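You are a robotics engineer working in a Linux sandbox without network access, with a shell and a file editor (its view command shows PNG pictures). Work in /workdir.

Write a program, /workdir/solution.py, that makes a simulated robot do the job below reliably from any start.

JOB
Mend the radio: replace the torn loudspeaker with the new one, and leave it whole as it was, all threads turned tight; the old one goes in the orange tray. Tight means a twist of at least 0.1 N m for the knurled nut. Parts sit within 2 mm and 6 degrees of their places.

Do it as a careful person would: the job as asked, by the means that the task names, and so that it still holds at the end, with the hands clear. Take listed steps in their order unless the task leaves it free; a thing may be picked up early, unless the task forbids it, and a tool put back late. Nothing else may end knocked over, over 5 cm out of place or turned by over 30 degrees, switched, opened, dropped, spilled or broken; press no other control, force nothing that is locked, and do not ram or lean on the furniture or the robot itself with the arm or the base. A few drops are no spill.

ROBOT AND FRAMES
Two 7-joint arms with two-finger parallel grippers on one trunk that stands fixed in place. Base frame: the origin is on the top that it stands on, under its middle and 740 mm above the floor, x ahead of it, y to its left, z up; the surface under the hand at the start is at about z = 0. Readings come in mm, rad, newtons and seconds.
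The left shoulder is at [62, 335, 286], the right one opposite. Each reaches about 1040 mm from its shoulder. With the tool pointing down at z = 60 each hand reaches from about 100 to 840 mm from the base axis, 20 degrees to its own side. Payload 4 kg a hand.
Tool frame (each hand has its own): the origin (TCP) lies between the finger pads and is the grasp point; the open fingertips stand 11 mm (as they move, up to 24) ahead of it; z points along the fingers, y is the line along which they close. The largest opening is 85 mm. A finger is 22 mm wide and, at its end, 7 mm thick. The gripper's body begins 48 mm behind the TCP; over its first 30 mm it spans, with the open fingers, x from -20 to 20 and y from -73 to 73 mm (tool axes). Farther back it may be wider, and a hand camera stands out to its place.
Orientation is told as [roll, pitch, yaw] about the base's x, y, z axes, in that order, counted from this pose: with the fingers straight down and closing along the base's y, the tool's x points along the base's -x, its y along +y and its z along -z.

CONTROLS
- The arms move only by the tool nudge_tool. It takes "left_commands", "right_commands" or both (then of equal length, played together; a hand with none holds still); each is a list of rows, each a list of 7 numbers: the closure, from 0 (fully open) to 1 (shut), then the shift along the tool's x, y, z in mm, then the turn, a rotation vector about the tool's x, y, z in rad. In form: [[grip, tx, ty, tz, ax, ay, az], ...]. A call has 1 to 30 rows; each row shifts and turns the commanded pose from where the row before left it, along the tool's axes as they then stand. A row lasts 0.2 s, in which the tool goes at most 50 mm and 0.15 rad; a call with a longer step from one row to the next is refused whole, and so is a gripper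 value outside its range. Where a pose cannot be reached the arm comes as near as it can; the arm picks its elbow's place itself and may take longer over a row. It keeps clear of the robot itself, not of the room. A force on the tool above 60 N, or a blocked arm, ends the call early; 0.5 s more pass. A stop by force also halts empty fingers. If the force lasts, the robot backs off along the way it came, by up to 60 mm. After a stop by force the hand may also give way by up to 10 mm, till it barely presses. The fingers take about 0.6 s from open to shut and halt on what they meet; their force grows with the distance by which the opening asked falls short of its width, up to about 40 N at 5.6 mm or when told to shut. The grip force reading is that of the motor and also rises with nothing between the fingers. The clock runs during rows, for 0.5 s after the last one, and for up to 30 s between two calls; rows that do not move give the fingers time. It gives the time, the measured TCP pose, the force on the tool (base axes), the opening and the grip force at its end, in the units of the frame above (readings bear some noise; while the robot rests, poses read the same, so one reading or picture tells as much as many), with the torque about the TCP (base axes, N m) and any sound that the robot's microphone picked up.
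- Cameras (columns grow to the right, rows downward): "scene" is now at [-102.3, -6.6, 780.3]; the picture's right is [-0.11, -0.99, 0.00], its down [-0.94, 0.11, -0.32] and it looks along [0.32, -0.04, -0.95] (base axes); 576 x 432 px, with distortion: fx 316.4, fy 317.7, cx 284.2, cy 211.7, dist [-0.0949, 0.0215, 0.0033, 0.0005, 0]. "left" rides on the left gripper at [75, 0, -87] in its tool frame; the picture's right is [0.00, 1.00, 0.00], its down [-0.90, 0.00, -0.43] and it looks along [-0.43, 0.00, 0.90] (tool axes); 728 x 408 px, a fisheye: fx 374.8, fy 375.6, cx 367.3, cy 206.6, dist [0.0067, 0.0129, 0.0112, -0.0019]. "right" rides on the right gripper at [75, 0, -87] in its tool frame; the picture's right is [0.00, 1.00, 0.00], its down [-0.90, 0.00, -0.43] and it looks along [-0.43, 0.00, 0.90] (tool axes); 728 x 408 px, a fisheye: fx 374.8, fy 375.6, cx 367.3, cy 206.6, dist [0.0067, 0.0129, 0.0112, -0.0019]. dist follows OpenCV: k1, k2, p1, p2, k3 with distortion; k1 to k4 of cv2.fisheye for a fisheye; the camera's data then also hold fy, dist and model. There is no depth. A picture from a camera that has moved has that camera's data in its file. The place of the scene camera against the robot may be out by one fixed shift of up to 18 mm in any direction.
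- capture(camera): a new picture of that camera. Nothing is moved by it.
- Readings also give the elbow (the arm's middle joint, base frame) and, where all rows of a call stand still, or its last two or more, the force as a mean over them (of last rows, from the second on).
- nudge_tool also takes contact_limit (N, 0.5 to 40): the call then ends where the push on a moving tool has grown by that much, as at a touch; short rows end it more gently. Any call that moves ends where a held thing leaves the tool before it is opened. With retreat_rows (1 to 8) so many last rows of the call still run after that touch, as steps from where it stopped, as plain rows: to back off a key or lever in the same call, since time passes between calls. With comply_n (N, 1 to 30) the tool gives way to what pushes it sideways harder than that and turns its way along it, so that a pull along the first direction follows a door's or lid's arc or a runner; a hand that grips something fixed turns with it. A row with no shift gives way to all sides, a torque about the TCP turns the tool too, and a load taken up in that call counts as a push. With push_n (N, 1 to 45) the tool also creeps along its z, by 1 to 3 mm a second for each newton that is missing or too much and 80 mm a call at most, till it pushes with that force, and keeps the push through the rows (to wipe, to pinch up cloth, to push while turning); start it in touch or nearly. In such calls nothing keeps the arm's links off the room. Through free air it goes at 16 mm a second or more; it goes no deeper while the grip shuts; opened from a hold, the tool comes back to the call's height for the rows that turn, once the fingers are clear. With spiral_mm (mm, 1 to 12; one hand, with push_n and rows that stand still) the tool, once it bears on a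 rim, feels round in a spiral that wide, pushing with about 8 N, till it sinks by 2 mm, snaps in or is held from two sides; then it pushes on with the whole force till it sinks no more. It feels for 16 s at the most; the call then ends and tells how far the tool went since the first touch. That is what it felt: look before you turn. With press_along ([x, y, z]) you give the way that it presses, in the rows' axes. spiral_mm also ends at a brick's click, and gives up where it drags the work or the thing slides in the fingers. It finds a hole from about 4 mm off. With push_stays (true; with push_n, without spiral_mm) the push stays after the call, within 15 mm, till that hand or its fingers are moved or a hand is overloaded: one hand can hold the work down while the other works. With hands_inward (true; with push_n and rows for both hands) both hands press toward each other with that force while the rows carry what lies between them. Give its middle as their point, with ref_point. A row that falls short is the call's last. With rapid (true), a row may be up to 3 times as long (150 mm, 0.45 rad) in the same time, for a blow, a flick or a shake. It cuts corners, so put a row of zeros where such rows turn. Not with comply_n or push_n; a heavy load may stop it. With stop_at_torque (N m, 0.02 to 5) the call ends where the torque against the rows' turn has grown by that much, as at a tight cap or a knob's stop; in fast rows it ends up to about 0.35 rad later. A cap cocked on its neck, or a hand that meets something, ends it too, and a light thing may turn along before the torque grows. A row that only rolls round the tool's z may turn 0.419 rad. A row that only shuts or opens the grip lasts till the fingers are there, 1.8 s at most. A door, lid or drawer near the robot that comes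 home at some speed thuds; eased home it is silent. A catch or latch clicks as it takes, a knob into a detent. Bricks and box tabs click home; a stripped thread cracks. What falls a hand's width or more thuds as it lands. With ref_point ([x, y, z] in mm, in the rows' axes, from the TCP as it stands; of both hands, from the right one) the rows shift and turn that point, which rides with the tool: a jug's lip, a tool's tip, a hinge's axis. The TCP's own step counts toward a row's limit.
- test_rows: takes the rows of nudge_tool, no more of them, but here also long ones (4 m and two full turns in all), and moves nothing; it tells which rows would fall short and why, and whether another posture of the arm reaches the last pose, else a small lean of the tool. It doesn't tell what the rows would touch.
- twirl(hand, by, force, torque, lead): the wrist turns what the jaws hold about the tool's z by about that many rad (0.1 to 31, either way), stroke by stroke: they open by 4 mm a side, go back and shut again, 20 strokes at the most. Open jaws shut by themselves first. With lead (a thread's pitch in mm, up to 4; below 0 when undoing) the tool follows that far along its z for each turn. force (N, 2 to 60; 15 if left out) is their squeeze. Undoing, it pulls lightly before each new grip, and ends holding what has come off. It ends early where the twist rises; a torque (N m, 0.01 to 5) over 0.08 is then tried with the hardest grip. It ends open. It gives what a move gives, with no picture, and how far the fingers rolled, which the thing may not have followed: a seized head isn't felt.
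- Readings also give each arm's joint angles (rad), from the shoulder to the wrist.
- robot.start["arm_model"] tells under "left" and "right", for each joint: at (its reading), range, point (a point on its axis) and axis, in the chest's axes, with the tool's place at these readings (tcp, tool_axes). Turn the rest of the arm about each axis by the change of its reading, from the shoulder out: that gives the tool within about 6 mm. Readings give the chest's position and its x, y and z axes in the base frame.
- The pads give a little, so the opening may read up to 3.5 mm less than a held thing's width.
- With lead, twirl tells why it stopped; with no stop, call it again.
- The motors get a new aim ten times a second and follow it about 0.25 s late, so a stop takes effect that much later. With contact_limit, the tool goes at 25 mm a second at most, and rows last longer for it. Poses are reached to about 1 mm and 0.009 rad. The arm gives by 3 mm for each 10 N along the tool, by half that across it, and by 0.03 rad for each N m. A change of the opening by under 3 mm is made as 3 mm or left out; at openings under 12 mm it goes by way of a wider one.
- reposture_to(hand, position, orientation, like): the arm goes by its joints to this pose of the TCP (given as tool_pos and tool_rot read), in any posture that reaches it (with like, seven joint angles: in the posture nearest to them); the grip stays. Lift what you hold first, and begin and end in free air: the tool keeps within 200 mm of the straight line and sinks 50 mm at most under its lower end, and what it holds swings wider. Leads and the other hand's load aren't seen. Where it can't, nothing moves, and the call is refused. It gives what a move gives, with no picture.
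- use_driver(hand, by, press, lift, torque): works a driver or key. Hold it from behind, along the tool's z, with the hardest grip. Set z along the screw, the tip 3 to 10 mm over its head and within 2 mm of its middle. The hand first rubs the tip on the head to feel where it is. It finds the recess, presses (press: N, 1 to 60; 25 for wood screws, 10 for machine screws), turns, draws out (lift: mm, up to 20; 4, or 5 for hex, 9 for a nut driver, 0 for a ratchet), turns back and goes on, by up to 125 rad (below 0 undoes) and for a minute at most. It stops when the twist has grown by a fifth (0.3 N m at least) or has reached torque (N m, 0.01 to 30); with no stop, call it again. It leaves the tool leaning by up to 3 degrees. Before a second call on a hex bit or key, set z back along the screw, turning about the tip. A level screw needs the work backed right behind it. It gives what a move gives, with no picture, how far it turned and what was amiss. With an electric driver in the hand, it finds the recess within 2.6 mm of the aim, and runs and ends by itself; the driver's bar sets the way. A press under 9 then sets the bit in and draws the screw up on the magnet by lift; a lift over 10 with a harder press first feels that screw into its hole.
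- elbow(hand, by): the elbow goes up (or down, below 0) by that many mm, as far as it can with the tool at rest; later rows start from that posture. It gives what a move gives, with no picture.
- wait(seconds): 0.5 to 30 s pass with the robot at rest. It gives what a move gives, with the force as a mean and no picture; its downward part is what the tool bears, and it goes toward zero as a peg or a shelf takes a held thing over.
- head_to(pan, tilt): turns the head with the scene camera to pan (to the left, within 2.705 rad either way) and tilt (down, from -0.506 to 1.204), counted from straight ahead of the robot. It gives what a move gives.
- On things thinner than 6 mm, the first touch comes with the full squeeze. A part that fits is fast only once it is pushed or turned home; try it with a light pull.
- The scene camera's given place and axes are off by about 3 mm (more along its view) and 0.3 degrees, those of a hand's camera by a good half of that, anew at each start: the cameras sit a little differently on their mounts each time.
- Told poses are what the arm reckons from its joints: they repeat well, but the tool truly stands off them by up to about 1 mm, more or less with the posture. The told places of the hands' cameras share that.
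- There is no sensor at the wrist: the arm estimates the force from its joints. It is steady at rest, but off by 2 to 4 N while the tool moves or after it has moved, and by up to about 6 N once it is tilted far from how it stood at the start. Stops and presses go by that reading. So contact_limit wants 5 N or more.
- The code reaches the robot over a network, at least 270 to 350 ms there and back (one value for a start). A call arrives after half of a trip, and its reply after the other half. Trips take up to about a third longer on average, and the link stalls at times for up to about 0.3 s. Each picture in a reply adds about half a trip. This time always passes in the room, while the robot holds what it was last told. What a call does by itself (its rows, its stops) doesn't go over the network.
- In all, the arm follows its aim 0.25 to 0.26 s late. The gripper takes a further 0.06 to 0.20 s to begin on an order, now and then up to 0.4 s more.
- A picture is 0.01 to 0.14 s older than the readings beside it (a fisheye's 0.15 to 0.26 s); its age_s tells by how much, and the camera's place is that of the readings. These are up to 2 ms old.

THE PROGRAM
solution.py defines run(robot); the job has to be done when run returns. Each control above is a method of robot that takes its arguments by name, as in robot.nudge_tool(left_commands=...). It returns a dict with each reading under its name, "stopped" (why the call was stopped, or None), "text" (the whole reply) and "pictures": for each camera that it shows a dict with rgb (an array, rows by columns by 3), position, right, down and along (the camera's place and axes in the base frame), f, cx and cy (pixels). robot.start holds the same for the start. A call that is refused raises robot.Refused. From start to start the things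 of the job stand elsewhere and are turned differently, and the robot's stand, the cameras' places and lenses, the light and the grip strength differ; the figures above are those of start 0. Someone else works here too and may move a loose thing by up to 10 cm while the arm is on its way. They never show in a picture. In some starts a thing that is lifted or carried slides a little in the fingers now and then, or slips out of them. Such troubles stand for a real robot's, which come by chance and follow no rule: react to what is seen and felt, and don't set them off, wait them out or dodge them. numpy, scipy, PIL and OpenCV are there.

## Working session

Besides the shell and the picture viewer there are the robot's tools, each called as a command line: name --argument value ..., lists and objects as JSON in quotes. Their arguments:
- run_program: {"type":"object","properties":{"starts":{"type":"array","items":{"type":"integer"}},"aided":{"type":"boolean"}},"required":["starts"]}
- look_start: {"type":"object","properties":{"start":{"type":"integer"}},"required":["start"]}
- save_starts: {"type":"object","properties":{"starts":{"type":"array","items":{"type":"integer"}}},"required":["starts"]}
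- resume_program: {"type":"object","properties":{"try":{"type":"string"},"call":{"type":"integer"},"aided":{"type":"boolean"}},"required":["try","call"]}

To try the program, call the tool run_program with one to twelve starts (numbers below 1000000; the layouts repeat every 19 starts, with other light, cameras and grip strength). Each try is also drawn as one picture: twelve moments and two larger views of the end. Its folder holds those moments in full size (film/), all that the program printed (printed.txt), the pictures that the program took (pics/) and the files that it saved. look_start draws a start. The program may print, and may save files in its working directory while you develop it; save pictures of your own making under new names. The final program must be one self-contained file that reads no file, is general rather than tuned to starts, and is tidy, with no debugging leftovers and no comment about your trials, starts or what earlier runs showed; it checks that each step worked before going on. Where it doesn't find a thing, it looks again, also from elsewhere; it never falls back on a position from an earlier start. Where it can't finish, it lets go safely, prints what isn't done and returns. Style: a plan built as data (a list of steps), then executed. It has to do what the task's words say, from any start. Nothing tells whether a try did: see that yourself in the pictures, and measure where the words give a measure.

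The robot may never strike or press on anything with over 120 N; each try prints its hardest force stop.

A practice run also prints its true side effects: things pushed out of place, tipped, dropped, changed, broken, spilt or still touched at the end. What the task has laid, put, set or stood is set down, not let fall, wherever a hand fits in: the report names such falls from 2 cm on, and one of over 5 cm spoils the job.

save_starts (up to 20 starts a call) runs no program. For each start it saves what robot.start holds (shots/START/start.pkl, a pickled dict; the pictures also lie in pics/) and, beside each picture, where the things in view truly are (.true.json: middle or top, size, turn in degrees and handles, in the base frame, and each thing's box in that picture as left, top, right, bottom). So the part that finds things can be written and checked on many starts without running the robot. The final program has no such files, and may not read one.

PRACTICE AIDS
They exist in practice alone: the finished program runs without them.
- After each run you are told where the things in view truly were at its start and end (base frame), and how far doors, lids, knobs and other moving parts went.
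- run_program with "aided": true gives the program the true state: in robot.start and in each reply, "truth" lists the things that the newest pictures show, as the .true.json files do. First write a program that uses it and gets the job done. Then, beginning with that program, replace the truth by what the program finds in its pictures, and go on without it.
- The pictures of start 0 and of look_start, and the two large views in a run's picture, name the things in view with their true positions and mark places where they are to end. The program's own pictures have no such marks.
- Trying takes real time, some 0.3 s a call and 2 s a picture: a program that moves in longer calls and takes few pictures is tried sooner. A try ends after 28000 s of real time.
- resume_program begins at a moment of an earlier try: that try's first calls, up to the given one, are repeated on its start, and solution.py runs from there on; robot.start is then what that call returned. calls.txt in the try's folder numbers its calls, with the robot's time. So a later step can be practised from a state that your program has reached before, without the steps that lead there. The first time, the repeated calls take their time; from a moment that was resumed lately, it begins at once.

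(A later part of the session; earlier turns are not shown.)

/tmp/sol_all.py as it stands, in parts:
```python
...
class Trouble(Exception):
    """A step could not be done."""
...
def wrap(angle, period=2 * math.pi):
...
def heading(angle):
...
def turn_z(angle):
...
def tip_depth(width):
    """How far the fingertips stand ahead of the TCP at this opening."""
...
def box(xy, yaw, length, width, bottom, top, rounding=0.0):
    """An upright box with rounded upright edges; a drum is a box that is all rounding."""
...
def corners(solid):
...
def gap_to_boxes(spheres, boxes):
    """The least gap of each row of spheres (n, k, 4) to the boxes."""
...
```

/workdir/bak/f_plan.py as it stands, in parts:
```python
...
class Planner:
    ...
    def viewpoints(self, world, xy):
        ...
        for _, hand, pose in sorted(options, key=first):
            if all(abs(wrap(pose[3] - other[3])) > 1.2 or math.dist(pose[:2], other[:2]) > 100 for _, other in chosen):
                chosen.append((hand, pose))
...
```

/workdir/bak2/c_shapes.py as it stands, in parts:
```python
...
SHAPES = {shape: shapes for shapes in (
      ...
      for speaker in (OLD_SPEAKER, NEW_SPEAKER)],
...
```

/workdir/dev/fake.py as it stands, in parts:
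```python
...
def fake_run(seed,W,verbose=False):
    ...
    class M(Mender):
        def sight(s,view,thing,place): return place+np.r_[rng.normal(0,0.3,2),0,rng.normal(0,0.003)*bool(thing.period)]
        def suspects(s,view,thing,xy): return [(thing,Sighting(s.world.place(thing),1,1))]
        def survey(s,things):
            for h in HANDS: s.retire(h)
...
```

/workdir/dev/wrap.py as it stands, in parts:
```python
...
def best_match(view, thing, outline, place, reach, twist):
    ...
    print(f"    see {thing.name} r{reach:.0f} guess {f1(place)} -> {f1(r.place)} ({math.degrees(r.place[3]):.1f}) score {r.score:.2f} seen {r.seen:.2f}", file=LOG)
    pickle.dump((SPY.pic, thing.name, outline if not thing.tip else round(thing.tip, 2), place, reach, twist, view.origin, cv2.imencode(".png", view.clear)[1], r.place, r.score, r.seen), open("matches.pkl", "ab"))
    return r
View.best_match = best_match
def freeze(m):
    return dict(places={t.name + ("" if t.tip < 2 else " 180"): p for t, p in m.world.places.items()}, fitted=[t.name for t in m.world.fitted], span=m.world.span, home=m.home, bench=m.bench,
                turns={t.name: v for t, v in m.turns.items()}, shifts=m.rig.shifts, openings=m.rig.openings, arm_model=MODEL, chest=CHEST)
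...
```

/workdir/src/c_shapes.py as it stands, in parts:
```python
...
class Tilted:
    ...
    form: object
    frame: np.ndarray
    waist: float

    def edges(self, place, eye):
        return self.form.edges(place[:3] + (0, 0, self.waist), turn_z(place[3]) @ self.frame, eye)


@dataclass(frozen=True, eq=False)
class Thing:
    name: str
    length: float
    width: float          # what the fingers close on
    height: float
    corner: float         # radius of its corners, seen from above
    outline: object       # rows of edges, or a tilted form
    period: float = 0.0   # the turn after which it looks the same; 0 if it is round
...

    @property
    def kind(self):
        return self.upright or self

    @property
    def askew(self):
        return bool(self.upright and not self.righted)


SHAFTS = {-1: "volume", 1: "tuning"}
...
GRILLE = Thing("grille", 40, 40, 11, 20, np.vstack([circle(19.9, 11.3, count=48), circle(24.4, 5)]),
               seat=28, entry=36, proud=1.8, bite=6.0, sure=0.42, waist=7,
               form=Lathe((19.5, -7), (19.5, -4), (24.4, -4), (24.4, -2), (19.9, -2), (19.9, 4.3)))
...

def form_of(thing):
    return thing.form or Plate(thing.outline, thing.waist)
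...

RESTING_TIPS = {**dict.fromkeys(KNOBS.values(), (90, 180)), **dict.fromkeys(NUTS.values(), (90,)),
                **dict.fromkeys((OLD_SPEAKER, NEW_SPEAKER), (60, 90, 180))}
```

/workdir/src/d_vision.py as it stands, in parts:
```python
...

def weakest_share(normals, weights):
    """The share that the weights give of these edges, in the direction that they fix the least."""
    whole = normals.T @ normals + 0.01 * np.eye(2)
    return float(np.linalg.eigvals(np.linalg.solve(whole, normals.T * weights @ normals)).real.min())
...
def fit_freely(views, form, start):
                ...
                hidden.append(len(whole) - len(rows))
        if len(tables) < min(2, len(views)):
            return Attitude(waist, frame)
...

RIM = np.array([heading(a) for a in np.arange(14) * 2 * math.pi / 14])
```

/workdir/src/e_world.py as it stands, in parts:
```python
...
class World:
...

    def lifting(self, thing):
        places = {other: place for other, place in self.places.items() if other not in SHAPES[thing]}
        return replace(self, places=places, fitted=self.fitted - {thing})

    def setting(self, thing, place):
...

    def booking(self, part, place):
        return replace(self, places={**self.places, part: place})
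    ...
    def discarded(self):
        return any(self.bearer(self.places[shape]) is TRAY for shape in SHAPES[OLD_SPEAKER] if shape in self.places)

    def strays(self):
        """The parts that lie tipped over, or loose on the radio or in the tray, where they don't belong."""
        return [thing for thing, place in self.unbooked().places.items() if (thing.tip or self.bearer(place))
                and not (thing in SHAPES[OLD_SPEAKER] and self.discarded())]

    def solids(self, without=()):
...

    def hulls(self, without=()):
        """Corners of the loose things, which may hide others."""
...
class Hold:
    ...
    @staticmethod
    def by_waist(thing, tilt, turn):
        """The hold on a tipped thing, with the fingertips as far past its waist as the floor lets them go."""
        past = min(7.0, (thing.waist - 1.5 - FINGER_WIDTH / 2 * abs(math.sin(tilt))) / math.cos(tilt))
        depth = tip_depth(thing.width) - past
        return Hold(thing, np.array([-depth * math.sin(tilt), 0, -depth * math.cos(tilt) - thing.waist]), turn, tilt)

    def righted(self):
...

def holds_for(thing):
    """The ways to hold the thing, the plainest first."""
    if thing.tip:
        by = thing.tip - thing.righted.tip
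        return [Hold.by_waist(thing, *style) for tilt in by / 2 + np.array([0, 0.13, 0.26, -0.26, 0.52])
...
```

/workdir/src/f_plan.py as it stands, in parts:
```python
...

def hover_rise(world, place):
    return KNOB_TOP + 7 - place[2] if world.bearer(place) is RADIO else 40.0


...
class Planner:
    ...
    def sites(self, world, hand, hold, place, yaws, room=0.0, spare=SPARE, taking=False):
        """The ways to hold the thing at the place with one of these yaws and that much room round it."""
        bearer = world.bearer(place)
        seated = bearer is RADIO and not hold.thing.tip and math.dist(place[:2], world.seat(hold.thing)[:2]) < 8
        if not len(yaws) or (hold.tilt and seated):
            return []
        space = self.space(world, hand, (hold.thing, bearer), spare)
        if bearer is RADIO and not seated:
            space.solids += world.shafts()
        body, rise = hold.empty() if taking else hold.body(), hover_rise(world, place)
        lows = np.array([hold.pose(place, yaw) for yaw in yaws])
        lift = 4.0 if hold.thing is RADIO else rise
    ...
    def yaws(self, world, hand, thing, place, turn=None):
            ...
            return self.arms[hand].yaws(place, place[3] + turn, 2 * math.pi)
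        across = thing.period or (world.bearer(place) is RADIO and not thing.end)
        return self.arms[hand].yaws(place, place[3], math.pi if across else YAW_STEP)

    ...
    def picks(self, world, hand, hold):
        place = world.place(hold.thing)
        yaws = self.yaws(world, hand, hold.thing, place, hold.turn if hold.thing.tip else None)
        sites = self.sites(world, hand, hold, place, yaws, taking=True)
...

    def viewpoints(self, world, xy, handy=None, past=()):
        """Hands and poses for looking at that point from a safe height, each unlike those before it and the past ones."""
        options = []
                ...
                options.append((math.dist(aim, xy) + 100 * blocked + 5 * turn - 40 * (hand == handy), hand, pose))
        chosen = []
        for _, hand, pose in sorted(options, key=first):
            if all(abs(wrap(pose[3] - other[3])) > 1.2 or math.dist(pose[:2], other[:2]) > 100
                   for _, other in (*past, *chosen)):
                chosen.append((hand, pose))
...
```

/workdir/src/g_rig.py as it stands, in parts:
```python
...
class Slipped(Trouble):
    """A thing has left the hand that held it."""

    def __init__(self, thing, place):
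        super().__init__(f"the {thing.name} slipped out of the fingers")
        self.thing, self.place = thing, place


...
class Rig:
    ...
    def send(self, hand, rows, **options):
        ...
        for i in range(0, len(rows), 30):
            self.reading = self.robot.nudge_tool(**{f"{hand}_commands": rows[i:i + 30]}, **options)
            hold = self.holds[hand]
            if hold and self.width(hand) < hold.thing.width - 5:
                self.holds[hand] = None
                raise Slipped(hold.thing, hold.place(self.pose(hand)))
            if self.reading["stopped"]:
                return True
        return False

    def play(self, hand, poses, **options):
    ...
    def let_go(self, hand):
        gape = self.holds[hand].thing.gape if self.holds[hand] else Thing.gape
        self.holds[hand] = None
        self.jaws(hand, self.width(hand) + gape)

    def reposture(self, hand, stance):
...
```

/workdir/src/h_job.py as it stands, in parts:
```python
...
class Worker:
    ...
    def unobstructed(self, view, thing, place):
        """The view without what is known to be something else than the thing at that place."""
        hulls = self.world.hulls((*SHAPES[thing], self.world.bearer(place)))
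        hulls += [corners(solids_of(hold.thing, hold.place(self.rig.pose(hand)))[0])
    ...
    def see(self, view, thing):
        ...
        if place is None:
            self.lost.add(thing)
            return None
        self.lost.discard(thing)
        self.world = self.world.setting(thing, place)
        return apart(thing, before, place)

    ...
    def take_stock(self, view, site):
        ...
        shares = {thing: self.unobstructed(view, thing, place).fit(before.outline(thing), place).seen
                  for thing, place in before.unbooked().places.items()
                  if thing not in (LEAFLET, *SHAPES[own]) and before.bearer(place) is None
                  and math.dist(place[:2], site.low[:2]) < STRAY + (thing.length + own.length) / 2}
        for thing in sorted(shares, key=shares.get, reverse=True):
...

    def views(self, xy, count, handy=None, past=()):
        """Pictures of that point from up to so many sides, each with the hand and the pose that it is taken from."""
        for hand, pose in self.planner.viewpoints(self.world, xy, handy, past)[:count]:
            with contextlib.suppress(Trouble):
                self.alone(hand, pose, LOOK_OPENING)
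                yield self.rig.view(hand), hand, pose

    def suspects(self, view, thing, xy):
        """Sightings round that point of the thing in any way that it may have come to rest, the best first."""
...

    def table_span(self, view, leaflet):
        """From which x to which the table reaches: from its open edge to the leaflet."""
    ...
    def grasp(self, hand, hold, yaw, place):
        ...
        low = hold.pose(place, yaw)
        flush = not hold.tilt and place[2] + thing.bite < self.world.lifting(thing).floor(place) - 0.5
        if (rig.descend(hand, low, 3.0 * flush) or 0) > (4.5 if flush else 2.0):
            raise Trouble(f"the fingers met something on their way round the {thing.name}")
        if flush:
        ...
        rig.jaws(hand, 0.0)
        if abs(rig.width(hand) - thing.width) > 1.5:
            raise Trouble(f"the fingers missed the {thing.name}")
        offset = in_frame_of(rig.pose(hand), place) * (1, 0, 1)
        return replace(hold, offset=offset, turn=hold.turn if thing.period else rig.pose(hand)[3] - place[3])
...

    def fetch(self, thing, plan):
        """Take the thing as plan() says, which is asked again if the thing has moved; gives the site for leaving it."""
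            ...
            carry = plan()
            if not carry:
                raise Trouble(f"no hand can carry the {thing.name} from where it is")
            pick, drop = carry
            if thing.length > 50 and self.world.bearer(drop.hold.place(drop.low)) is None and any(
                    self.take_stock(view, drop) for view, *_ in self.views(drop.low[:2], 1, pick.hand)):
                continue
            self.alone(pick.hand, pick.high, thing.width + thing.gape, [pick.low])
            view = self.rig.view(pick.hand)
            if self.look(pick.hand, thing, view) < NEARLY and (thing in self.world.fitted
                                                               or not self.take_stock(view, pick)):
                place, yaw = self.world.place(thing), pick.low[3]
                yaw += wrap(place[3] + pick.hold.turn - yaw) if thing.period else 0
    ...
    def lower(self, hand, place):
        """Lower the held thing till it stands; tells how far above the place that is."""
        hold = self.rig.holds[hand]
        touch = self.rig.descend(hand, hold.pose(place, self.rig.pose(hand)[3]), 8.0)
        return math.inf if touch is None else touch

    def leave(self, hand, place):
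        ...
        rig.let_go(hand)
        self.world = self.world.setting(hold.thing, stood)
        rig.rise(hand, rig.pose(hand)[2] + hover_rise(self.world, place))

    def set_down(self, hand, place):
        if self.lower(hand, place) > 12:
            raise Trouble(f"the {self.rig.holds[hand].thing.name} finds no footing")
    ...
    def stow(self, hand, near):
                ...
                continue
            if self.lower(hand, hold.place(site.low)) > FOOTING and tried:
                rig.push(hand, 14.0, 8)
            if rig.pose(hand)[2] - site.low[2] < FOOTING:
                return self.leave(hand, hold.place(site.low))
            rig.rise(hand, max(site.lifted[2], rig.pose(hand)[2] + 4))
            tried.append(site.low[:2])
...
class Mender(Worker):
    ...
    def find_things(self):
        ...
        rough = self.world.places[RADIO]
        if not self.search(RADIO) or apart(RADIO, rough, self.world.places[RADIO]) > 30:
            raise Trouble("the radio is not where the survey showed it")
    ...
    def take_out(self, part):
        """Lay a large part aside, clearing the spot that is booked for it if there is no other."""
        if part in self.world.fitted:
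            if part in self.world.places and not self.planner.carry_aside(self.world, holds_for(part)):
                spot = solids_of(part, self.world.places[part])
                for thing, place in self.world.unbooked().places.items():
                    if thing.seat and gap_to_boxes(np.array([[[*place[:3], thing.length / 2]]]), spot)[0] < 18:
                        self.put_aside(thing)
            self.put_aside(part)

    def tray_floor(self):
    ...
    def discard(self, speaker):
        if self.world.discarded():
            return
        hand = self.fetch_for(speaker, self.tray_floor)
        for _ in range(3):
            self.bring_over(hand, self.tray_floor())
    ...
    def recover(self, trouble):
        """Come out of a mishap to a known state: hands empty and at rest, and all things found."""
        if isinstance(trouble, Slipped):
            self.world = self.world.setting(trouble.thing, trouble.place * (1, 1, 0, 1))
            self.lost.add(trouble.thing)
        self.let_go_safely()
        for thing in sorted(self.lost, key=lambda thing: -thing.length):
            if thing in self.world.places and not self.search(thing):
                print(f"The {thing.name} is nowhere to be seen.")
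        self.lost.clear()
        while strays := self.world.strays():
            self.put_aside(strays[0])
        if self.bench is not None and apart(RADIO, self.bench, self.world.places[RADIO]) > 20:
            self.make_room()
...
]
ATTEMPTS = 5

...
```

```bash
cd /workdir/dev; cat > e20.py <<'E'
from ed import *
# ---- c
sub('c_shapes.py',
('''    @property
    def askew(self):
        return bool(self.upright and not self.righted)
''','''    @property
    def askew(self):
        """Whether it has to be taken as it lies, with a rough grip."""
        return bool(self.upright and not self.righted)

    @property
    def frame(self):
        return self.outline.frame if self.upright else np.eye(3)
'''),
('''               seat=28, entry=36, proud=1.8,''','''               keyed=True, seat=28, entry=36, proud=1.8,'''),
)
span('c_shapes.py','def form_of(thing):',None,'''RESTING_TIPS = {**dict.fromkeys(KNOBS.values(), (90, 180)), **dict.fromkeys(NUTS.values(), (90,)),
                **dict.fromkeys((OLD_SPEAKER, NEW_SPEAKER), (60, 90, 180))}


def form_of(part):
    return part.form or Plate(part.outline, part.waist)


def tip_of(frame):
    return math.acos(np.clip(frame[2, 2], -1, 1))


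def leant(pitch, roll=0.0):
    return Rotation.from_rotvec([roll, pitch, 0], degrees=True).as_matrix()


def tilted(part, frame, righted=None):
    """The part as it lies with these axes."""
    heights = form_of(part).hull @ frame[2]
    return replace(part, outline=Tilted(form_of(part), frame, -heights.min()), height=np.ptp(heights), bite=0.0,
                   waist=-heights.min(), tip=tip_of(frame), period=2 * math.pi, keyed=True, upright=part,
                   righted=righted, gape=Thing.gape, play=Thing.play if righted else part.width - 2.5)


def rests_of(part):
    """The part upright, and as it may rest when it has tipped over; the torn loudspeaker need not be righted."""
    shapes = [part]
    for tip in RESTING_TIPS.get(part, ()):
        shapes.append(tilted(part, leant(tip), None if part is OLD_SPEAKER else shapes[-1]))
    return shapes


def slants_of(part):
    """A choice of the ways in which the part may lie propped up on something."""
    if part.form:
        leans = [(tip, 0) for tip in (22, 44, 75, 115, 150)]
    elif part is PANEL:
        leans = itertools.product((-18, -9, 0, 9, 18), (-40, -20, 0, 20, 40))
    else:
        leans = itertools.product((0, 15, 30), (-20, 0, 20))
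    return [tilted(part, leant(*lean)) for lean in leans if any(lean)]
''')
# ---- d
sub('d_vision.py',
('''    frame: np.ndarray
    score: float = 0.0

''','''    frame: np.ndarray
    score: float = 0.0

    @staticmethod
    def of(shape, place):
        return Attitude(place[:3] + (0, 0, shape.waist), turn_z(place[3]) @ shape.frame)

    def is_like(self, other):
        return math.dist(self.waist[:2], other.waist[:2]) < 6 and abs(self.frame[:, 2] @ other.frame[:, 2]) > 0.95


def score(match):
    return match.score

'''),
('''

RIM = np.array([heading(a) for a in np.arange(14) * 2 * math.pi / 14])''','''

def attitudes(views, shapes, places, reach, twist):
    """Ways in which a part may lie round these places: guessed in one picture, and then fitted to all of them."""
    form = form_of(shapes[0].kind)
    for view in views[:2]:
        fits = [fit_freely([view], form, Attitude.of(shape, guess)) for shape in shapes for place in places
                for guess in view.guesses(shape, shape.outline, place, reach, twist)]
        distinct = []
        for fit in sorted(fits, key=score, reverse=True):
            if not any(map(fit.is_like, distinct)):
                distinct.append(fit)
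        for fit in distinct[:6]:
            ray = (fit.waist - view.origin) / (fit.waist - view.origin)[2]
            yield max((fit_freely(views, form, replace(fit, waist=fit.waist + ray * (z - fit.waist[2])))
                       for z in np.arange(2.0, 70.0, 6.0)), key=score)'''),
('''

def weakest_share(''','''

RIM = np.array([heading(a) for a in np.arange(14) * 2 * math.pi / 14])


def weakest_share('''),
)
# ---- e
sub('e_world.py',
('''    def lifting(self, thing):
        places = {other: place for other, place in self.places.items() if other not in SHAPES[thing]}
        return replace(self, places=places, fitted=self.fitted - {thing})
''','''    def shape(self, part):
        """The part as it lies."""
        return next((thing for thing in self.places if thing.kind is part), part)

    def lifting(self, thing):
        places = {other: place for other, place in self.places.items() if other.kind is not thing.kind}
        return replace(self, places=places, fitted=self.fitted - {thing.kind})
'''),
('''    def booking(self, part, place):''','''    def finding(self, part, attitude, last_yaw):
        """The world with the part as it is seen to lie: in one of its ways to rest, or propped up askew."""
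        way = attitude.frame[:, 2 if part.form else 0]
        xy, yaw = attitude.waist[:2], math.atan2(way[1], way[0])
        yaw = last_yaw + wrap(yaw - last_yaw, part.period or 2 * math.pi)
        shape = min(rests_of(part), key=lambda shape: abs(shape.tip - tip_of(attitude.frame)))
        landing = self.landing(part)
        floor = landing[2] if shape is part and math.dist(xy, landing[:2]) < 4 else self.floor(xy)
        error = max(abs(shape.tip - tip_of(attitude.frame)) * part.length / 2,
                    abs(attitude.waist[2] - shape.waist - floor))
        prop = gap_to_boxes(np.array([[[*attitude.waist, part.length / 2]]]), self.lifting(part).solids() + STAND)
        if error > 4 and prop[0] < 4:
            shape = tilted(part, turn_z(-yaw) @ attitude.frame)
            floor = max(attitude.waist[2] - shape.waist, 0.0)
        return self.setting(shape, (*xy, floor, yaw if shape.period else last_yaw))

    def booking(self, part, place):'''),
('''        return any(self.bearer(self.places[shape]) is TRAY for shape in SHAPES[OLD_SPEAKER] if shape in self.places)
''','''        place = self.unbooked().places.get(self.shape(OLD_SPEAKER))
        return place is not None and bool(np.all(np.abs(in_frame_of(self.places[TRAY], place)) < (43, 33, 10)))
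'''),
('''        """The parts that lie tipped over, or loose on the radio or in the tray, where they don't belong."""
        return [thing for thing, place in self.unbooked().places.items() if (thing.tip or self.bearer(place))
                and not (thing in SHAPES[OLD_SPEAKER] and self.discarded())]
''','''        """The parts that lie tipped over, or loose on the radio or in the tray, the uppermost first."""
        strays = [thing for thing, place in self.unbooked().places.items() if (thing.upright or self.bearer(place))
                  and not (thing.kind is OLD_SPEAKER and self.discarded())]
        return sorted(strays, key=lambda thing: -self.places[thing][2] - thing.waist)
'''),
('''    def hulls(self, without=()):''','''    def relief(self, thing):
        """What stands round the thing, in detail and a little lower, for fingers that feel their way down."""
        radio, tray = self.places[RADIO], self.places[TRAY]
        solids = [box(radio, radio[3], RADIO.length, RADIO.width, 0, self.floor(radio), RADIO.corner), *self.shafts(),
                  *self.solids((thing, RADIO, TRAY))]
        for turn, out, length in ((0, TRAY.length / 2, TRAY.width), (math.pi / 2, TRAY.width / 2, TRAY.length)):
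            solids += [box(tray[:2] + side * (out - 1.5) * heading(tray[3] + turn), tray[3] + turn, 3, length, 0,
                           TRAY.height) for side in (-1, 1)]
        return [(x, y, z - 6, *rest) for x, y, z, *rest in solids]

    def lookalikes(self, part):
        """Corners of the other turned parts, which might be taken for this one."""
        others = [*self.unbooked().places, *(other for other in self.fitted if other.length == part.length)]
        return [corners(solids_of(other, self.place(other))[0]) for other in others
                if other.form and other.kind is not part]

    def hulls(self, without=()):'''),
('''    def by_waist(thing, tilt, turn):
        """The hold on a tipped thing, with the fingertips as far past its waist as the floor lets them go."""
        past = min(7.0, (thing.waist - 1.5 - FINGER_WIDTH / 2 * abs(math.sin(tilt))) / math.cos(tilt))
        depth = tip_depth(thing.width) - past
        return Hold(thing, np.array([-depth * math.sin(tilt), 0, -depth * math.cos(tilt) - thing.waist]), turn, tilt)
''','''    def by_waist(thing, tilt, turn, shift=0.0, past=7.0):
        """The hold on a tipped thing, with the fingertips that far past its waist if the floor lets them."""
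        above = 0.3 if thing.askew else 1.5
        past += 0 if thing.form else thing.width / 2 * abs(thing.frame[2, 1])
        past = min(past, (thing.waist - above - FINGER_WIDTH / 2 * abs(math.sin(tilt))) / math.cos(tilt))
        depth = tip_depth(thing.width) - past
        offset = np.array([shift - depth * math.sin(tilt), 0, -depth * math.cos(tilt) - thing.waist])
        return Hold(thing, offset, turn, tilt)
'''),
('''def holds_for(thing):
    """The ways to hold the thing, the plainest first."""
    if thing.tip:
''','''def rough_holds(thing, chance):
    """The ways to hold a thing that lies askew, the surest first, and in a slightly other order each time."""
    turns = np.arange(12) * math.pi / 6 if thing.form else (0.0, math.pi)
    shifts = (0, 25, -25, 50, -50, 75, -75) if thing.kind is PANEL else (0, 6, -6)
    tilts = [tilt for tilt in (0.0, 0.25, -0.25, 0.5, -0.5) if FINGER_WIDTH / 2 * abs(math.sin(tilt)) < thing.waist - 2]

    def doubt(style):
        tilt, turn, shift, past = style
        return (2 * abs(tilt) + abs(math.sin(turn)) * math.sin(thing.tip) + abs(shift / max(shifts)) / 2 - past / 6
                + chance.uniform(0, 0.5))

    return [Hold.by_waist(thing, *style) for style in sorted(itertools.product(tilts or [0.0], turns, shifts, (7, 3)), key=doubt)]


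def holds_for(thing, chance=np.random.default_rng(0)):
    """The ways to hold the thing, the plainest first."""
    if thing.askew:
        return rough_holds(thing, chance)
    if thing.tip:
'''),
)
# ---- f
sub('f_plan.py',
('''def hover_rise(world, place):
    return KNOB_TOP + 7 - place[2] if world.bearer(place) is RADIO else 40.0
''','''def hover_rise(world, place, rough=False):
    return KNOB_TOP + 7 - place[2] if rough or world.bearer(place) is RADIO else 40.0
'''),
('''        bearer = world.bearer(place)
        seated = bearer is RADIO and not hold.thing.tip and math.dist(place[:2], world.seat(hold.thing)[:2]) < 8
''','''        bearer, rough = world.bearer(place), taking and hold.thing.askew
        seated = bearer is RADIO and not hold.thing.upright and math.dist(place[:2], world.seat(hold.thing)[:2]) < 8
'''),
('''        space = self.space(world, hand, (hold.thing, bearer), spare)
        if bearer is RADIO and not seated:
            space.solids += world.shafts()
        body, rise = hold.empty() if taking else hold.body(), hover_rise(world, place)
''','''        space = self.space(world, hand, (hold.thing, bearer), -1.0 if rough else spare)
        if rough:
            space.solids = world.relief(hold.thing)
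        elif bearer is RADIO and not seated:
            space.solids += world.shafts()
        body, rise = hold.empty() if taking else hold.body(), hover_rise(world, place, rough)
'''),
('''        across = thing.period or (world.bearer(place) is RADIO and not thing.end)
''','''        across = thing.period or (not thing.end and (thing.keyed or world.bearer(place) is RADIO))
'''),
('''hold.turn if hold.thing.tip else None)''','''hold.turn if hold.thing.upright else None)'''),
)
# ---- g
sub('g_rig.py',
('''    """A thing has left the hand that held it."""

    def __init__(self, thing, place):
        super().__init__(f"the {thing.name} slipped out of the fingers")
        self.thing, self.place = thing, place
''','''    """Things have left the hand that held them."""

    def __init__(self, things, place):
        super().__init__(f"the {things[0].name} slipped out of the fingers")
        self.things, self.place = things, place
'''),
('''            self.reading = self.robot.nudge_tool(**{f"{hand}_commands": rows[i:i + 30]}, **options)
            hold = self.holds[hand]
            if hold and self.width(hand) < hold.thing.width - 5:
                self.holds[hand] = None
                raise Slipped(hold.thing, hold.place(self.pose(hand)))
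            if self.reading["stopped"]:
                return True
        return False
''','''            before = self.pose(hand)
            self.reading = self.robot.nudge_tool(**{f"{hand}_commands": rows[i:i + 30]}, **options)
            self.check_grip(hand, before)
            if self.reading["stopped"]:
                return True
        return False

    def check_grip(self, hand, before):
        """Tell if what the hand held has left it; when the ring goes, the grille may stay between the fingers."""
        hold = self.holds[hand]
        if not hold or self.width(hand) > hold.thing.width - hold.thing.play:
            return
        if hold.thing.kind is RING and self.width(hand) > GRILLE.width:
            self.holds[hand] = replace(hold, thing=GRILLE, offset=hold.offset + (0, 0, GRILLE.seat - RING.seat))
            raise Slipped([BARE_RING], hold.place((before + self.pose(hand)) / 2))
        self.holds[hand] = None
        raise Slipped([BARE_RING, GRILLE] if hold.thing.kind is RING else [hold.thing.kind], hold.place(self.pose(hand)))
'''),
('''        gape = self.holds[hand].thing.gape if self.holds[hand] else Thing.gape
        self.holds[hand] = None
        self.jaws(hand, self.width(hand) + gape)
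''','''        hold, self.holds[hand] = self.holds[hand], None
        width, gape = (hold.thing.width, hold.thing.gape) if hold else (0.0, Thing.gape)
        self.jaws(hand, max(self.width(hand), width) + gape)
'''),
)
# ---- h
sub('h_job.py',
('''        hulls = self.world.hulls((*SHAPES[thing], self.world.bearer(place)))''','''        hulls = self.world.lifting(thing).hulls([self.world.bearer(place)])'''),
('''            self.lost.add(thing)
            return None
        self.lost.discard(thing)
''','''            self.lost.add(thing.kind)
            return None
        self.lost.discard(thing.kind)
'''),
('''                  for thing, place in before.unbooked().places.items()
                  if thing not in (LEAFLET, *SHAPES[own]) and before.bearer(place) is None
''','''                  for thing, place in before.unbooked().lifting(own).places.items()
                  if thing is not LEAFLET and thing.kind not in self.lost and before.bearer(place) is None
'''),
('''                self.lost.add(thing)
            elif place is not None and apart(thing, place, known) > (3 if thing is TRAY else 2) * NEARLY:
                self.world = self.world.setting(thing, place)
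                self.lost.discard(thing)
''','''                self.lost.add(thing.kind)
            elif place is not None and apart(thing, place, known) > (3 if thing is TRAY else 2) * NEARLY:
                self.world = self.world.setting(thing, place)
'''),
('''        """Pictures of that point from up to so many sides, each with the hand and the pose that it is taken from."""
        for hand, pose in self.planner.viewpoints(self.world, xy, handy, past)[:count]:
            with contextlib.suppress(Trouble):
                self.alone(hand, pose, LOOK_OPENING)
                yield self.rig.view(hand), hand, pose
''','''        """Pictures of that point from up to so many sides."""
        for hand, pose in self.planner.viewpoints(self.world, xy, handy)[:count]:
            with contextlib.suppress(Trouble):
                self.alone(hand, pose, LOOK_OPENING)
                yield self.rig.view(hand)
'''),
('def views(self, xy, count, handy=None, past=()):','def views(self, xy, count, handy=None):'),
('for view, *_ in self.views(drop.low[:2], 1, pick.hand)):','for view in self.views(drop.low[:2], 1, pick.hand)):'),
)
span('h_job.py','    def suspects(self, view, thing, xy):','    def table_span(','''    def see_again(self, thing):
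        """Find the radio or the tray round its last known place; tells whether it shows there."""
        return any(self.see(view, thing) is not None for view in self.views(self.world.places[thing][:2], 4))

    def suspect(self, part, place, thorough):
        """The likeliest attitude of the part round that place, where it may lie propped up if the look is thorough."""
        hulls = self.world.lookalikes(part)
        views = [view.hiding(hulls=hulls) for view in self.views(place[:2], 3 if thorough else 2)]
        near_radio = math.dist(place[:2], self.world.places[RADIO][:2]) < STRAY + RADIO.length / 2
        levels = (0.0, CASE_TOP, PANEL_TOP) if near_radio else (0.0,)
        found = list(attitudes(views, rests_of(part), [place + (0, 0, z, 0) for z in levels], STRAY, math.pi))
        if thorough:
            found += attitudes(views, slants_of(part), [place, place + (0, 0, CASE_TOP, 0)], 0.6 * STRAY,
                               0.6 if part is PANEL else math.pi)
        best = max(found, key=score, default=None)
        if not best or best.score < FAINT:
            return None
        views = [view.hiding(hulls=hulls) for view in self.views(best.waist[:2], 3)]
        return fit_freely(views, form_of(part), best)

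    def search(self, part):
        """Look for the part round its last known place and then all over the table; tells whether it was found."""
        last = self.world.place(self.world.shape(part)) * (1, 1, 0, 1)
        table = [np.array([x, y, 0, last[3]]) for x in np.linspace(*self.world.span, 5)[1::2] for y in (-255, -85, 85, 255)]
        suspects = []
        for place in [last, *sorted(table, key=lambda place: math.dist(place, last))]:
            suspects += filter(None, [self.suspect(part, place, place is last)])
            if suspects and suspects[-1].score > part.sure:
                break
        best = max(suspects, key=score, default=None)
        if not best or best.score < FAINT:
            return False
        self.world = self.world.finding(part, best, last[3])
        return True

    def find_lost(self):
        for thing in sorted(self.lost, key=lambda thing: -thing.length):
            if thing in (RADIO, TRAY):
                if not self.see_again(thing):
                    self.survey([thing])
                    self.see_again(thing)
            elif self.world.shape(thing) in self.world.unbooked().places and not self.search(thing):
                print(f"The {thing.name} is nowhere to be seen.")
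            self.lost.discard(thing)

''')
sub('f_plan.py',
('''    def viewpoints(self, world, xy, handy=None, past=()):
        """Hands and poses for looking at that point from a safe height, each unlike those before it and the past ones."""''',
'''    def viewpoints(self, world, xy, handy=None):
        """Hands and poses for looking at that point from a safe height, each unlike those before it."""'''),
('''            if all(abs(wrap(pose[3] - other[3])) > 1.2 or math.dist(pose[:2], other[:2]) > 100
                   for _, other in (*past, *chosen)):''','''            if all(abs(wrap(pose[3] - other[3])) > 1.2 or math.dist(pose[:2], other[:2]) > 100 for _, other in chosen):'''))
sub('h_job.py',
('''        flush = not hold.tilt and place[2] + thing.bite < self.world.lifting(thing).floor(place) - 0.5
        if (rig.descend(hand, low, 3.0 * flush) or 0) > (4.5 if flush else 2.0):
''','''        flush = not hold.tilt and place[2] + thing.bite < self.world.floor(place) - 0.5 and not thing.askew
        if thing.askew:
            self.lost.add(thing.kind)
        if (rig.descend(hand, low, 3.0 * flush) or 0) > (4.5 if flush or thing.askew else 2.0):
'''),
('''        if abs(rig.width(hand) - thing.width) > 1.5:
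            raise Trouble(f"the fingers missed the {thing.name}")
''','''        if abs(rig.width(hand) - thing.width) > (thing.play if thing.askew else 1.5):
            self.lost.add(thing.kind)
            raise Trouble(f"the fingers missed the {thing.name}")
'''),
('''            if not carry:
                raise Trouble(f"no hand can carry the {thing.name} from where it is")
''','''            if not carry:
                if thing.seat and thing not in self.world.fitted:
                    self.world = self.world.setting(tilted(thing.kind, thing.frame), self.world.place(thing))
                raise Trouble(f"no hand can carry the {thing.name} from where it is")
'''),
('''            view = self.rig.view(pick.hand)
            if self.look(pick.hand, thing, view) < NEARLY and (thing in self.world.fitted
                                                               or not self.take_stock(view, pick)):
''','''            if thing.askew or self.as_planned(pick):
'''),
('''    def fetch(self, thing, plan):''','''    def as_planned(self, pick):
        """Whether the thing under the hand, and those round it, are where they were thought to be."""
        thing, view = pick.hold.thing, self.rig.view(pick.hand)
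        return self.look(pick.hand, thing, view) < NEARLY and (thing in self.world.fitted or not self.take_stock(view, pick))

    def fetch(self, thing, plan):'''),
('''        """Lower the held thing till it stands; tells how far above the place that is."""
        hold = self.rig.holds[hand]
        touch = self.rig.descend(hand, hold.pose(place, self.rig.pose(hand)[3]), 8.0)
        return math.inf if touch is None else touch
''','''        """Lower the held thing to the place, and press it flat if it is askew; tells whether it touched down."""
        rig, hold = self.rig, self.rig.holds[hand]
        touch = rig.descend(hand, hold.pose(place, rig.pose(hand)[3]), 20.0 if hold.thing.askew else 8.0)
        if touch is not None and hold.thing.askew:
            rig.push(hand, 8.0, 10)
        return touch is not None

    def is_down(self, hand, place, footing=FOOTING):
        hold = self.rig.holds[hand]
        return hold.place(self.rig.pose(hand))[2] - place[2] < (2 * FOOTING if hold.thing.askew else footing)
'''),
('''        self.world = self.world.setting(hold.thing, stood)
''','''        self.world = self.world.setting(hold.thing, stood)
        if hold.thing.askew:
            self.lost.add(hold.thing.kind)
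'''),
('''        if self.lower(hand, place) > 12:''','''        if not self.lower(hand, place) or not self.is_down(hand, place, 12.0):'''),
('''            if self.lower(hand, hold.place(site.low)) > FOOTING and tried:
                rig.push(hand, 14.0, 8)
            if rig.pose(hand)[2] - site.low[2] < FOOTING:
                return self.leave(hand, hold.place(site.low))
''','''            spot = hold.place(site.low)
            if not (self.lower(hand, spot) and self.is_down(hand, spot)) and tried:
                rig.push(hand, 14.0, 8)
            if self.is_down(hand, spot):
                return self.leave(hand, spot)
'''),
('''        if not self.search(RADIO) or apart(''','''        if not self.see_again(RADIO) or apart('''),
('''        if self.world.discarded():
            return
        hand = self.fetch_for(speaker, self.tray_floor)
''','''        if self.world.discarded():
            return
        hand = self.fetch_for(self.world.shape(speaker), self.tray_floor)
'''),
('''        if part in self.world.fitted:
            return
        rig = self.rig

        def seat():''','''        if part in self.world.fitted:
            return
        if part is RING and RING not in self.world.places:
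            self.put_in(BARE_RING)
            return self.put_in(GRILLE)
        rig = self.rig

        def seat():'''),
('''        if isinstance(trouble, Slipped):
            self.world = self.world.setting(trouble.thing, trouble.place * (1, 1, 0, 1))
            self.lost.add(trouble.thing)
        self.let_go_safely()
        for thing in sorted(self.lost, key=lambda thing: -thing.length):
            if thing in self.world.places and not self.search(thing):
                print(f"The {thing.name} is nowhere to be seen.")
        self.lost.clear()
        while strays := self.world.strays():
            self.put_aside(strays[0])
''','''        for thing in trouble.things if isinstance(trouble, Slipped) else ():
            self.world = self.world.setting(thing, trouble.place * (1, 1, 0, 1))
            self.lost.add(thing)
        self.let_go_safely()
        for _ in range(8):
            self.find_lost()
            if not self.world.strays():
                break
            stray = self.world.strays()[0]
            if stray.kind is OLD_SPEAKER and self.planner.carry_to(self.world, holds_for(stray), self.tray_floor()):
                self.discard(OLD_SPEAKER)
            else:
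                self.put_aside(stray)
        else:
            raise Trouble("the fallen parts cannot be set right")
'''),
('ATTEMPTS = 5','ATTEMPTS = 7'),
)
E
python3 e20.py && cd .. && cat src/*.py > /tmp/s.py && python3 -m pyflakes /tmp/s.py; grep -n "SHAPES" src/*.py dev/{wrap,sh,fake,lib,common,best,mv,fp}.py; cat dev/lib.py dev/common.py
```

```text
dev/wrap.py:7:THINGS = {t.name + ("" if t.tip < 2 else " 180"): t for t in SHAPES}
dev/sh.py:2:THINGS = {t.name + ("" if t.tip < 2 else " 180"): t for t in SHAPES}
dev/sh.py:27:    return m[2] if not isinstance(m[2],float) else next(t.outline for t in SHAPES if t.name==m[1] and abs(t.tip-m[2])<0.02)
import glob,sys,pickle,os
import numpy as np
np.set_printoptions(precision=2, suppress=True, linewidth=170)
SRC=''.join(open(f).read() for f in sorted(glob.glob('/workdir/src/*.py')))
open('/tmp/sol_all.py','w').write(SRC)
exec(compile(SRC,'/tmp/sol_all.py','exec'))
from lib import *
import time,json
from truths import truths
def T(tr,name): return [t for t in tr if t['name']==name and 'centre' in t]
def start(s): return pickle.load(open(f'/workdir/shots/{s}/start.pkl','rb'))
REV={7:((-102,-140,84),(0,165,90),215),9:((-68,24,90),None,310),16:((-66,-7,90),(97,128,-68),315),18:((-127,135,90),None,265)}
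def true_world(s):
    tr=truths(s); L=s%19; P={}
    def pl(t): return np.array([*t['centre'][:2],0,math.radians(t['yaw'])])
    P[RADIO]=pl(tr['radio case']); P[NEW_SPEAKER]=pl(tr['new loudspeaker'])
    if 'orange tray' in tr: P[TRAY]=pl(tr['orange tray'])
    else:
        x,y,a=REV[L][1] if L in REV else (135,-140,-90); P[TRAY]=np.array([x,y,0,math.radians(a)])
    if L in REV:
        x,y,a=REV[L][0]; P[LEAFLET]=np.array([x,y,0,math.radians(a)]); span=(x,REV[L][2])
    else:
        p=pl(tr['leaflet']); p[:2]-=heading(p[3]+math.pi/2)*96.5; P[LEAFLET]=p; span=(-50,p[0]+60)
    return World(P,frozenset([PANEL,RING,OLD_SPEAKER,*KNOBS.values(),*NUTS.values()]),span)
def arms_of(r): return {h:Arm(h,r['arm_model'][h],np.array(r['chest position'])) for h in HANDS}
python3.13: No module named pyflakes
```

```bash
cd /workdir/dev; cat > e21.py <<'E'
from ed import *
sub('h_job.py',('''        flush = not hold.tilt and place[2] + thing.bite < self.world.floor(place) - 0.5 and not thing.askew
''','''        flush = not (hold.tilt or thing.upright) and place[2] + thing.bite < self.world.lifting(thing).floor(place) - 0.5
'''))
sub('c_shapes.py',('''for tip in (22, 44, 75, 115, 150)]''','''for tip in (22, 44, 75, 115, 150) if tip < max(RESTING_TIPS.get(part, [60]))]'''))
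sub('d_vision.py',('if len(tables) < min(2, len(views)):','if len(tables) < (2 if len(views) > 1 else 1):'))
sub('f_plan.py',('''        chosen = []
        for _, hand, pose in sorted(options, key=first):
''','''        chosen, best = [], min(options, key=first, default=None)
        for _, hand, pose in sorted(options, key=lambda option: option[0] + 120 * (option[1] != best[1])):
'''))
sub('e_world.py',('''    tilts = [tilt for tilt in (0.0, 0.25, -0.25, 0.5, -0.5) if FINGER_WIDTH / 2 * abs(math.sin(tilt)) < thing.waist - 2]
''','''    tilts = (0.0, 0.25, -0.25, 0.5, -0.5) if thing.waist > 7 else (0.0,)
    depths = (7.0, 3.0, min(3.0, thing.waist + 9 - thing.height)) if thing.tip > 2.5 else (7.0, 3.0)
'''),
('''    return [Hold.by_waist(thing, *style) for style in sorted(itertools.product(tilts or [0.0], turns, shifts, (7, 3)), key=doubt)]
''','''    styles = sorted(itertools.product(tilts, turns, shifts, depths), key=doubt)
    return [Hold.by_waist(thing, *style) for style in styles]
'''))
import re
s=open('wrap.py').read()
s=s.replace('''THINGS = {t.name + ("" if t.tip < 2 else " 180"): t for t in SHAPES}''','''THINGS = {t.name: t for t in (*KNOBS.values(), *NUTS.values(), PANEL, RING, BARE_RING, GRILLE, OLD_SPEAKER, NEW_SPEAKER, RADIO, TRAY, LEAFLET)}''')
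s=s.replace('''outline if not thing.tip else round(thing.tip, 2)''','''outline if not thing.upright else ("frame", thing.frame)''')
s=s.replace('''{t.name + ("" if t.tip < 2 else " 180"): p for''','''{t.name: p for''')
s=s.replace('''def freeze(m):''','''def fa(a): return f"{f1(a.waist)} tip {math.degrees(tip_of(a.frame)):.0f} yaw {math.degrees(math.atan2(a.frame[1,0],a.frame[0,0])):.0f} score {a.score:.2f}"
_attitudes = attitudes
def attitudes(views, shapes, places, reach, twist):
    t0 = time.time(); found = sorted(_attitudes(views, shapes, places, reach, twist), key=score, reverse=True)
    print(f"    attitudes {shapes[0].name} x{len(shapes)} at {f1(places[0])} {time.time()-t0:.0f}s: " + " | ".join(map(fa, found[:3])), file=LOG)
    return found
_suspect = Worker.suspect
def suspect(m, part, place, thorough):
    a = _suspect(m, part, place, thorough); print(f"    suspect {part.name}: {a and fa(a)}", file=LOG); return a
Worker.suspect = suspect
_finding = World.finding
def finding(w, part, a, yaw):
    w = _finding(w, part, a, yaw); t = w.shape(part); print(f"found {part.name} {fa(a)} as tip {math.degrees(t.tip):.0f} askew {t.askew} at {f1(w.places[t])}"); return w
World.finding = finding
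_grasp = Worker.grasp
def grasp(m, hand, hold, yaw, place):
    if hold.thing.upright: print(f"    grasp {hold.thing.name} {hand} tilt {hold.tilt:.2f} turn {hold.turn:.2f} offset {f1(hold.offset)} waist {hold.thing.waist:.1f}", file=LOG)
    return _grasp(m, hand, hold, yaw, place)
Worker.grasp = grasp
def freeze(m):''')
open('wrap.py','w').write(s)
s=open('sh.py').read()
s=s.replace('''THINGS = {t.name + ("" if t.tip < 2 else " 180"): t for t in SHAPES}''','''THINGS = {t.name: t for t in (*KNOBS.values(), *NUTS.values(), PANEL, RING, BARE_RING, GRILLE, OLD_SPEAKER, NEW_SPEAKER, RADIO, TRAY, LEAFLET)}''')
s=s.replace('''return m[2] if not isinstance(m[2],float) else next(t.outline for t in SHAPES if t.name==m[1] and abs(t.tip-m[2])<0.02)''','''return m[2] if not isinstance(m[2],tuple) else tilted(THINGS[m[1]],m[2][1]).outline''')
s=s.replace("TN={","TN={'clamp ring':'clamp ring','grille':'speaker grille',")
open('sh.py','w').write(s)
s=open('fake.py').read()
s=s.replace('''        def suspects(s,view,thing,xy): return [(thing,Sighting(s.world.place(thing),1,1))]
''','''        def suspect(s,part,place,thorough): return replace(Attitude.of(part,place),score=1)
''')
open('fake.py','w').write(s)
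E
python3 e21.py; (timeout 500 python3 fake.py 0 2 4 6 8 10 12 14 16 18 > /tmp/f1.txt 2>&1 & timeout 500 python3 fake.py 1 3 5 7 9 11 13 15 17 > /tmp/f2.txt 2>&1; wait); cat /tmp/f1.txt /tmp/f2.txt | cut -c1-150
```

```text
0 ok  sim 896 calls 270 pics 40 cpu 16 {'room': 0.15, 'rep': 23.0}
2 ok  sim 927 calls 286 pics 46 cpu 14 {'room': 0.18, 'rep': 21.0}
4 ok  sim 918 calls 288 pics 46 cpu 11 {'room': 0.09, 'rep': 23.0}
6 ok  sim 915 calls 287 pics 46 cpu 13 {'room': 0.09, 'rep': 21.0, 'elb': 1.0}
8 ok  sim 884 calls 269 pics 40 cpu 11 {'room': 0.09, 'rep': 22.0}
10 ok  sim 948 calls 292 pics 48 cpu 15 {'room': 0.08, 'rep': 19.0}
12 ok  sim 944 calls 296 pics 48 cpu 13 {'room': 0.07, 'rep': 23.0}
14 ok  sim 930 calls 288 pics 46 cpu 12 {'room': 0.11, 'rep': 23.0}
16 ok  sim 897 calls 286 pics 46 cpu 16 {'room': 0.1, 'rep': 20.0}
18 ok  sim 923 calls 286 pics 46 cpu 16 {'room': 0.08, 'rep': 21.0, 'elb': 1.0}
1 ok  sim 929 calls 288 pics 46 cpu 17 {'room': 0.11, 'rep': 23.0}
3 ok  sim 928 calls 288 pics 46 cpu 20 {'room': 0.05, 'rep': 23.0, 'elb': 1.0}
5 ok  sim 926 calls 287 pics 46 cpu 12 {'room': 0.18, 'rep': 22.0}
7 ok  sim 936 calls 287 pics 46 cpu 14 {'room': 0.17, 'rep': 22.0}
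9 ok  sim 916 calls 289 pics 46 cpu 21 {'room': 0.07, 'rep': 24.0, 'elb': 1.0}
11 ok  sim 952 calls 296 pics 48 cpu 14 {'room': 0.08, 'rep': 23.0, 'elb': 1.0}
13 ok  sim 867 calls 267 pics 40 cpu 12 {'room': 0.08, 'rep': 20.0, 'elb': 1.0}
15 ok  sim 916 calls 284 pics 46 cpu 13 {'room': 0.08, 'rep': 19.0}
17 ok  sim 920 calls 288 pics 46 cpu 12 {'room': 0.1, 'rep': 23.0}
```

```bash
cd /workdir; for r in 2 3 4 8 9; do echo "031_$r:"; grep -E "^==|!!" runs/031_start$r/log.txt | tail -7 | cut -c1-130; done; dev/mk.sh '("031_start9",14)' 16
```

```text
031_2:
!! DROP tuning knob 0.7 [230.5 70.5 77.5 -2.59]
!! While trying to pull off the tuning knob: the tuning knob slipped out of the fingers.
!! While trying to pull off the tuning knob: no hand can carry the tipped tuning knob from where it is.
!! While trying to pull off the tuning knob: no hand can carry the tipped tuning knob from where it is.
!! While trying to pull off the tuning knob: no hand can carry the tipped tuning knob from where it is.
!! While trying to pull off the tuning knob: no hand can carry the tipped tuning knob from where it is.
!! FAILED at 7 pull off the tuning knob call 122
031_3:
!! While trying to lay the torn loudspeaker in the tray: the torn loudspeaker slipped out of the fingers.
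!! The torn loudspeaker is nowhere to be seen.
!! While trying to lay the torn loudspeaker in the tray: no hand can carry the torn loudspeaker from where it is.
!! While trying to lay the torn loudspeaker in the tray: no hand can carry the torn loudspeaker from where it is.
!! While trying to lay the torn loudspeaker in the tray: no hand can carry the torn loudspeaker from where it is.
!! While trying to lay the torn loudspeaker in the tray: no hand can carry the torn loudspeaker from where it is.
!! FAILED at 12 lay the torn loudspeaker in the tray call 236
031_4:
!! The front panel is nowhere to be seen.
!! While trying to put back the front panel: the front panel is not to be seen where it was.
!! The front panel is nowhere to be seen.
!! While trying to put back the front panel: the front panel is not to be seen where it was.
!! The front panel is nowhere to be seen.
!! While trying to put back the front panel: the front panel is not to be seen where it was.
!! FAILED at 15 put back the front panel call 479
031_8:
!! While trying to lay the torn loudspeaker in the tray: the torn loudspeaker slipped out of the fingers.
!! The torn loudspeaker is nowhere to be seen.
!! While trying to lay the torn loudspeaker in the tray: no hand can carry the torn loudspeaker from where it is.
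!! While trying to lay the torn loudspeaker in the tray: no hand can carry the torn loudspeaker from where it is.
!! While trying to lay the torn loudspeaker in the tray: no hand can carry the torn loudspeaker from where it is.
!! While trying to lay the torn loudspeaker in the tray: no hand can carry the torn loudspeaker from where it is.
!! FAILED at 12 lay the torn loudspeaker in the tray call 222
031_9:
!! The clamp ring with the grille is nowhere to be seen.
!! While trying to put back the clamp ring with the grille: the clamp ring with the grille is not to be seen where it was.
!! The clamp ring with the grille is nowhere to be seen.
!! While trying to put back the clamp ring with the grille: the clamp ring with the grille is not to be seen where it was.
!! The clamp ring with the grille is nowhere to be seen.
!! While trying to put back the clamp ring with the grille: the clamp ring with the grille is not to be seen where it was.
!! FAILED at 14 put back the clamp ring with the grille call 397
```

resume_program --try "031_start9" --call 209 --aided true

```text
start 9: the program ran to its end; ended at 1269 s after 168 calls; force stops 0; side effects: pr grille is still touched; picture: runs/032_start9/film.png
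truly, at the start (base frame, mm): radio case middle [233.0, 89.0, 29.0], turned 96.0 degrees; new loudspeaker middle [-1.0, 126.0, 12.0], turned 167.0 degrees; speaker grille middle [233.0, 89.0, 34.0], turned 96.0 degrees; radio front panel middle [233.0, 89.0, 29.0], turned 96.0 degrees; knurled nut middle [240.0, 19.0, 40.0], turned 96.0 degrees; radio knob middle [240.0, 19.0, 56.0], turned 96.0 degrees; knurled nut middle [226.0, 158.0, 40.0], turned 96.0 degrees; radio knob middle [226.0, 158.0, 56.0], turned 96.0 degrees; orange tray top [120.0, 190.0, 4.0], turned 90.0 degrees; orange tray middle [120.0, 190.0, 13.0], turned 90.0 degrees
truly, at the end (base frame, mm): radio case middle [216.0, 1.0, 29.0], turned 92.0 degrees; new loudspeaker middle [216.0, 0.0, 16.0], turned 168.0 degrees; clamp ring middle [216.0, 1.0, 29.0], turned 92.0 degrees; speaker grille middle [217.0, 178.0, 6.0], turned 149.0 degrees; radio front panel middle [143.0, -149.0, 7.0], turned 105.0 degrees; knurled nut middle [143.0, 30.0, 4.0], turned 16.0 degrees; radio knob middle [249.0, -149.0, 8.0], turned 60.0 degrees; knurled nut middle [247.0, -209.0, 4.0], turned 150.0 degrees; radio knob middle [127.0, 75.0, 8.0], turned 90.0 degrees; torn loudspeaker middle [118.0, 191.0, 16.0], turned 45.0 degrees; orange tray top [120.0, 190.0, 4.0], turned 90.0 degrees; orange tray middle [120.0, 190.0, 13.0], turned 90.0 degrees; leaflet middle [-164.0, 21.0, 133.0], turned 90.0 degrees
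While trying to put back the clamp ring with the grille: the clamp ring slipped out of the fingers.
found clamp ring [230.6 38.1 27.8] tip 19 yaw 66 score 0.63 as tip 19 askew True at [230.6 38.1 17.9 1.16]
found clamp ring [8.2 195.7 0.9] tip 1 yaw -44 score 0.64 as tip 0 askew False at [8.2 195.7 0.0 2.37]
While trying to put back the clamp ring with the grille: the fingers missed the grille.
found grille [217.8 179.5 6.6] tip 2 yaw 150 score 0.67 as tip 0 askew False at [217.8 179.5 0.0 2.62]
While trying to put back the clamp ring with the grille: the fingers missed the grille.
found grille [217.6 179.7 6.4] tip 2 yaw 150 score 0.59 as tip 0 askew False at [217.6 179.7 0.0 2.62]
While trying to put back the clamp ring with the grille: the fingers missed the grille.
found grille [217.6 179.6 6.8] tip 3 yaw 150 score 0.60 as tip 0 askew False at [217.6 179.6 0.0 2.62]
While trying to put back the clamp ring with the grille: the fingers missed the grille.
found grille [217.3 178.9 6.9] tip 2 yaw 150 score 0.62 as tip 0 askew False at [217.3 178.9 0.0 2.62]
While trying to put back the clamp ring with the grille: the fingers missed the grille.
found grille [216.4 177.8 6.7] tip 1 yaw 150 score 0.61 as tip 0 askew False at [216.4 177.8 0.0 2.62]
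While trying to put back the clamp ring with the grille: the fingers missed the grille.
FAILED at 14 put back the clamp ring with the grille call 377
```

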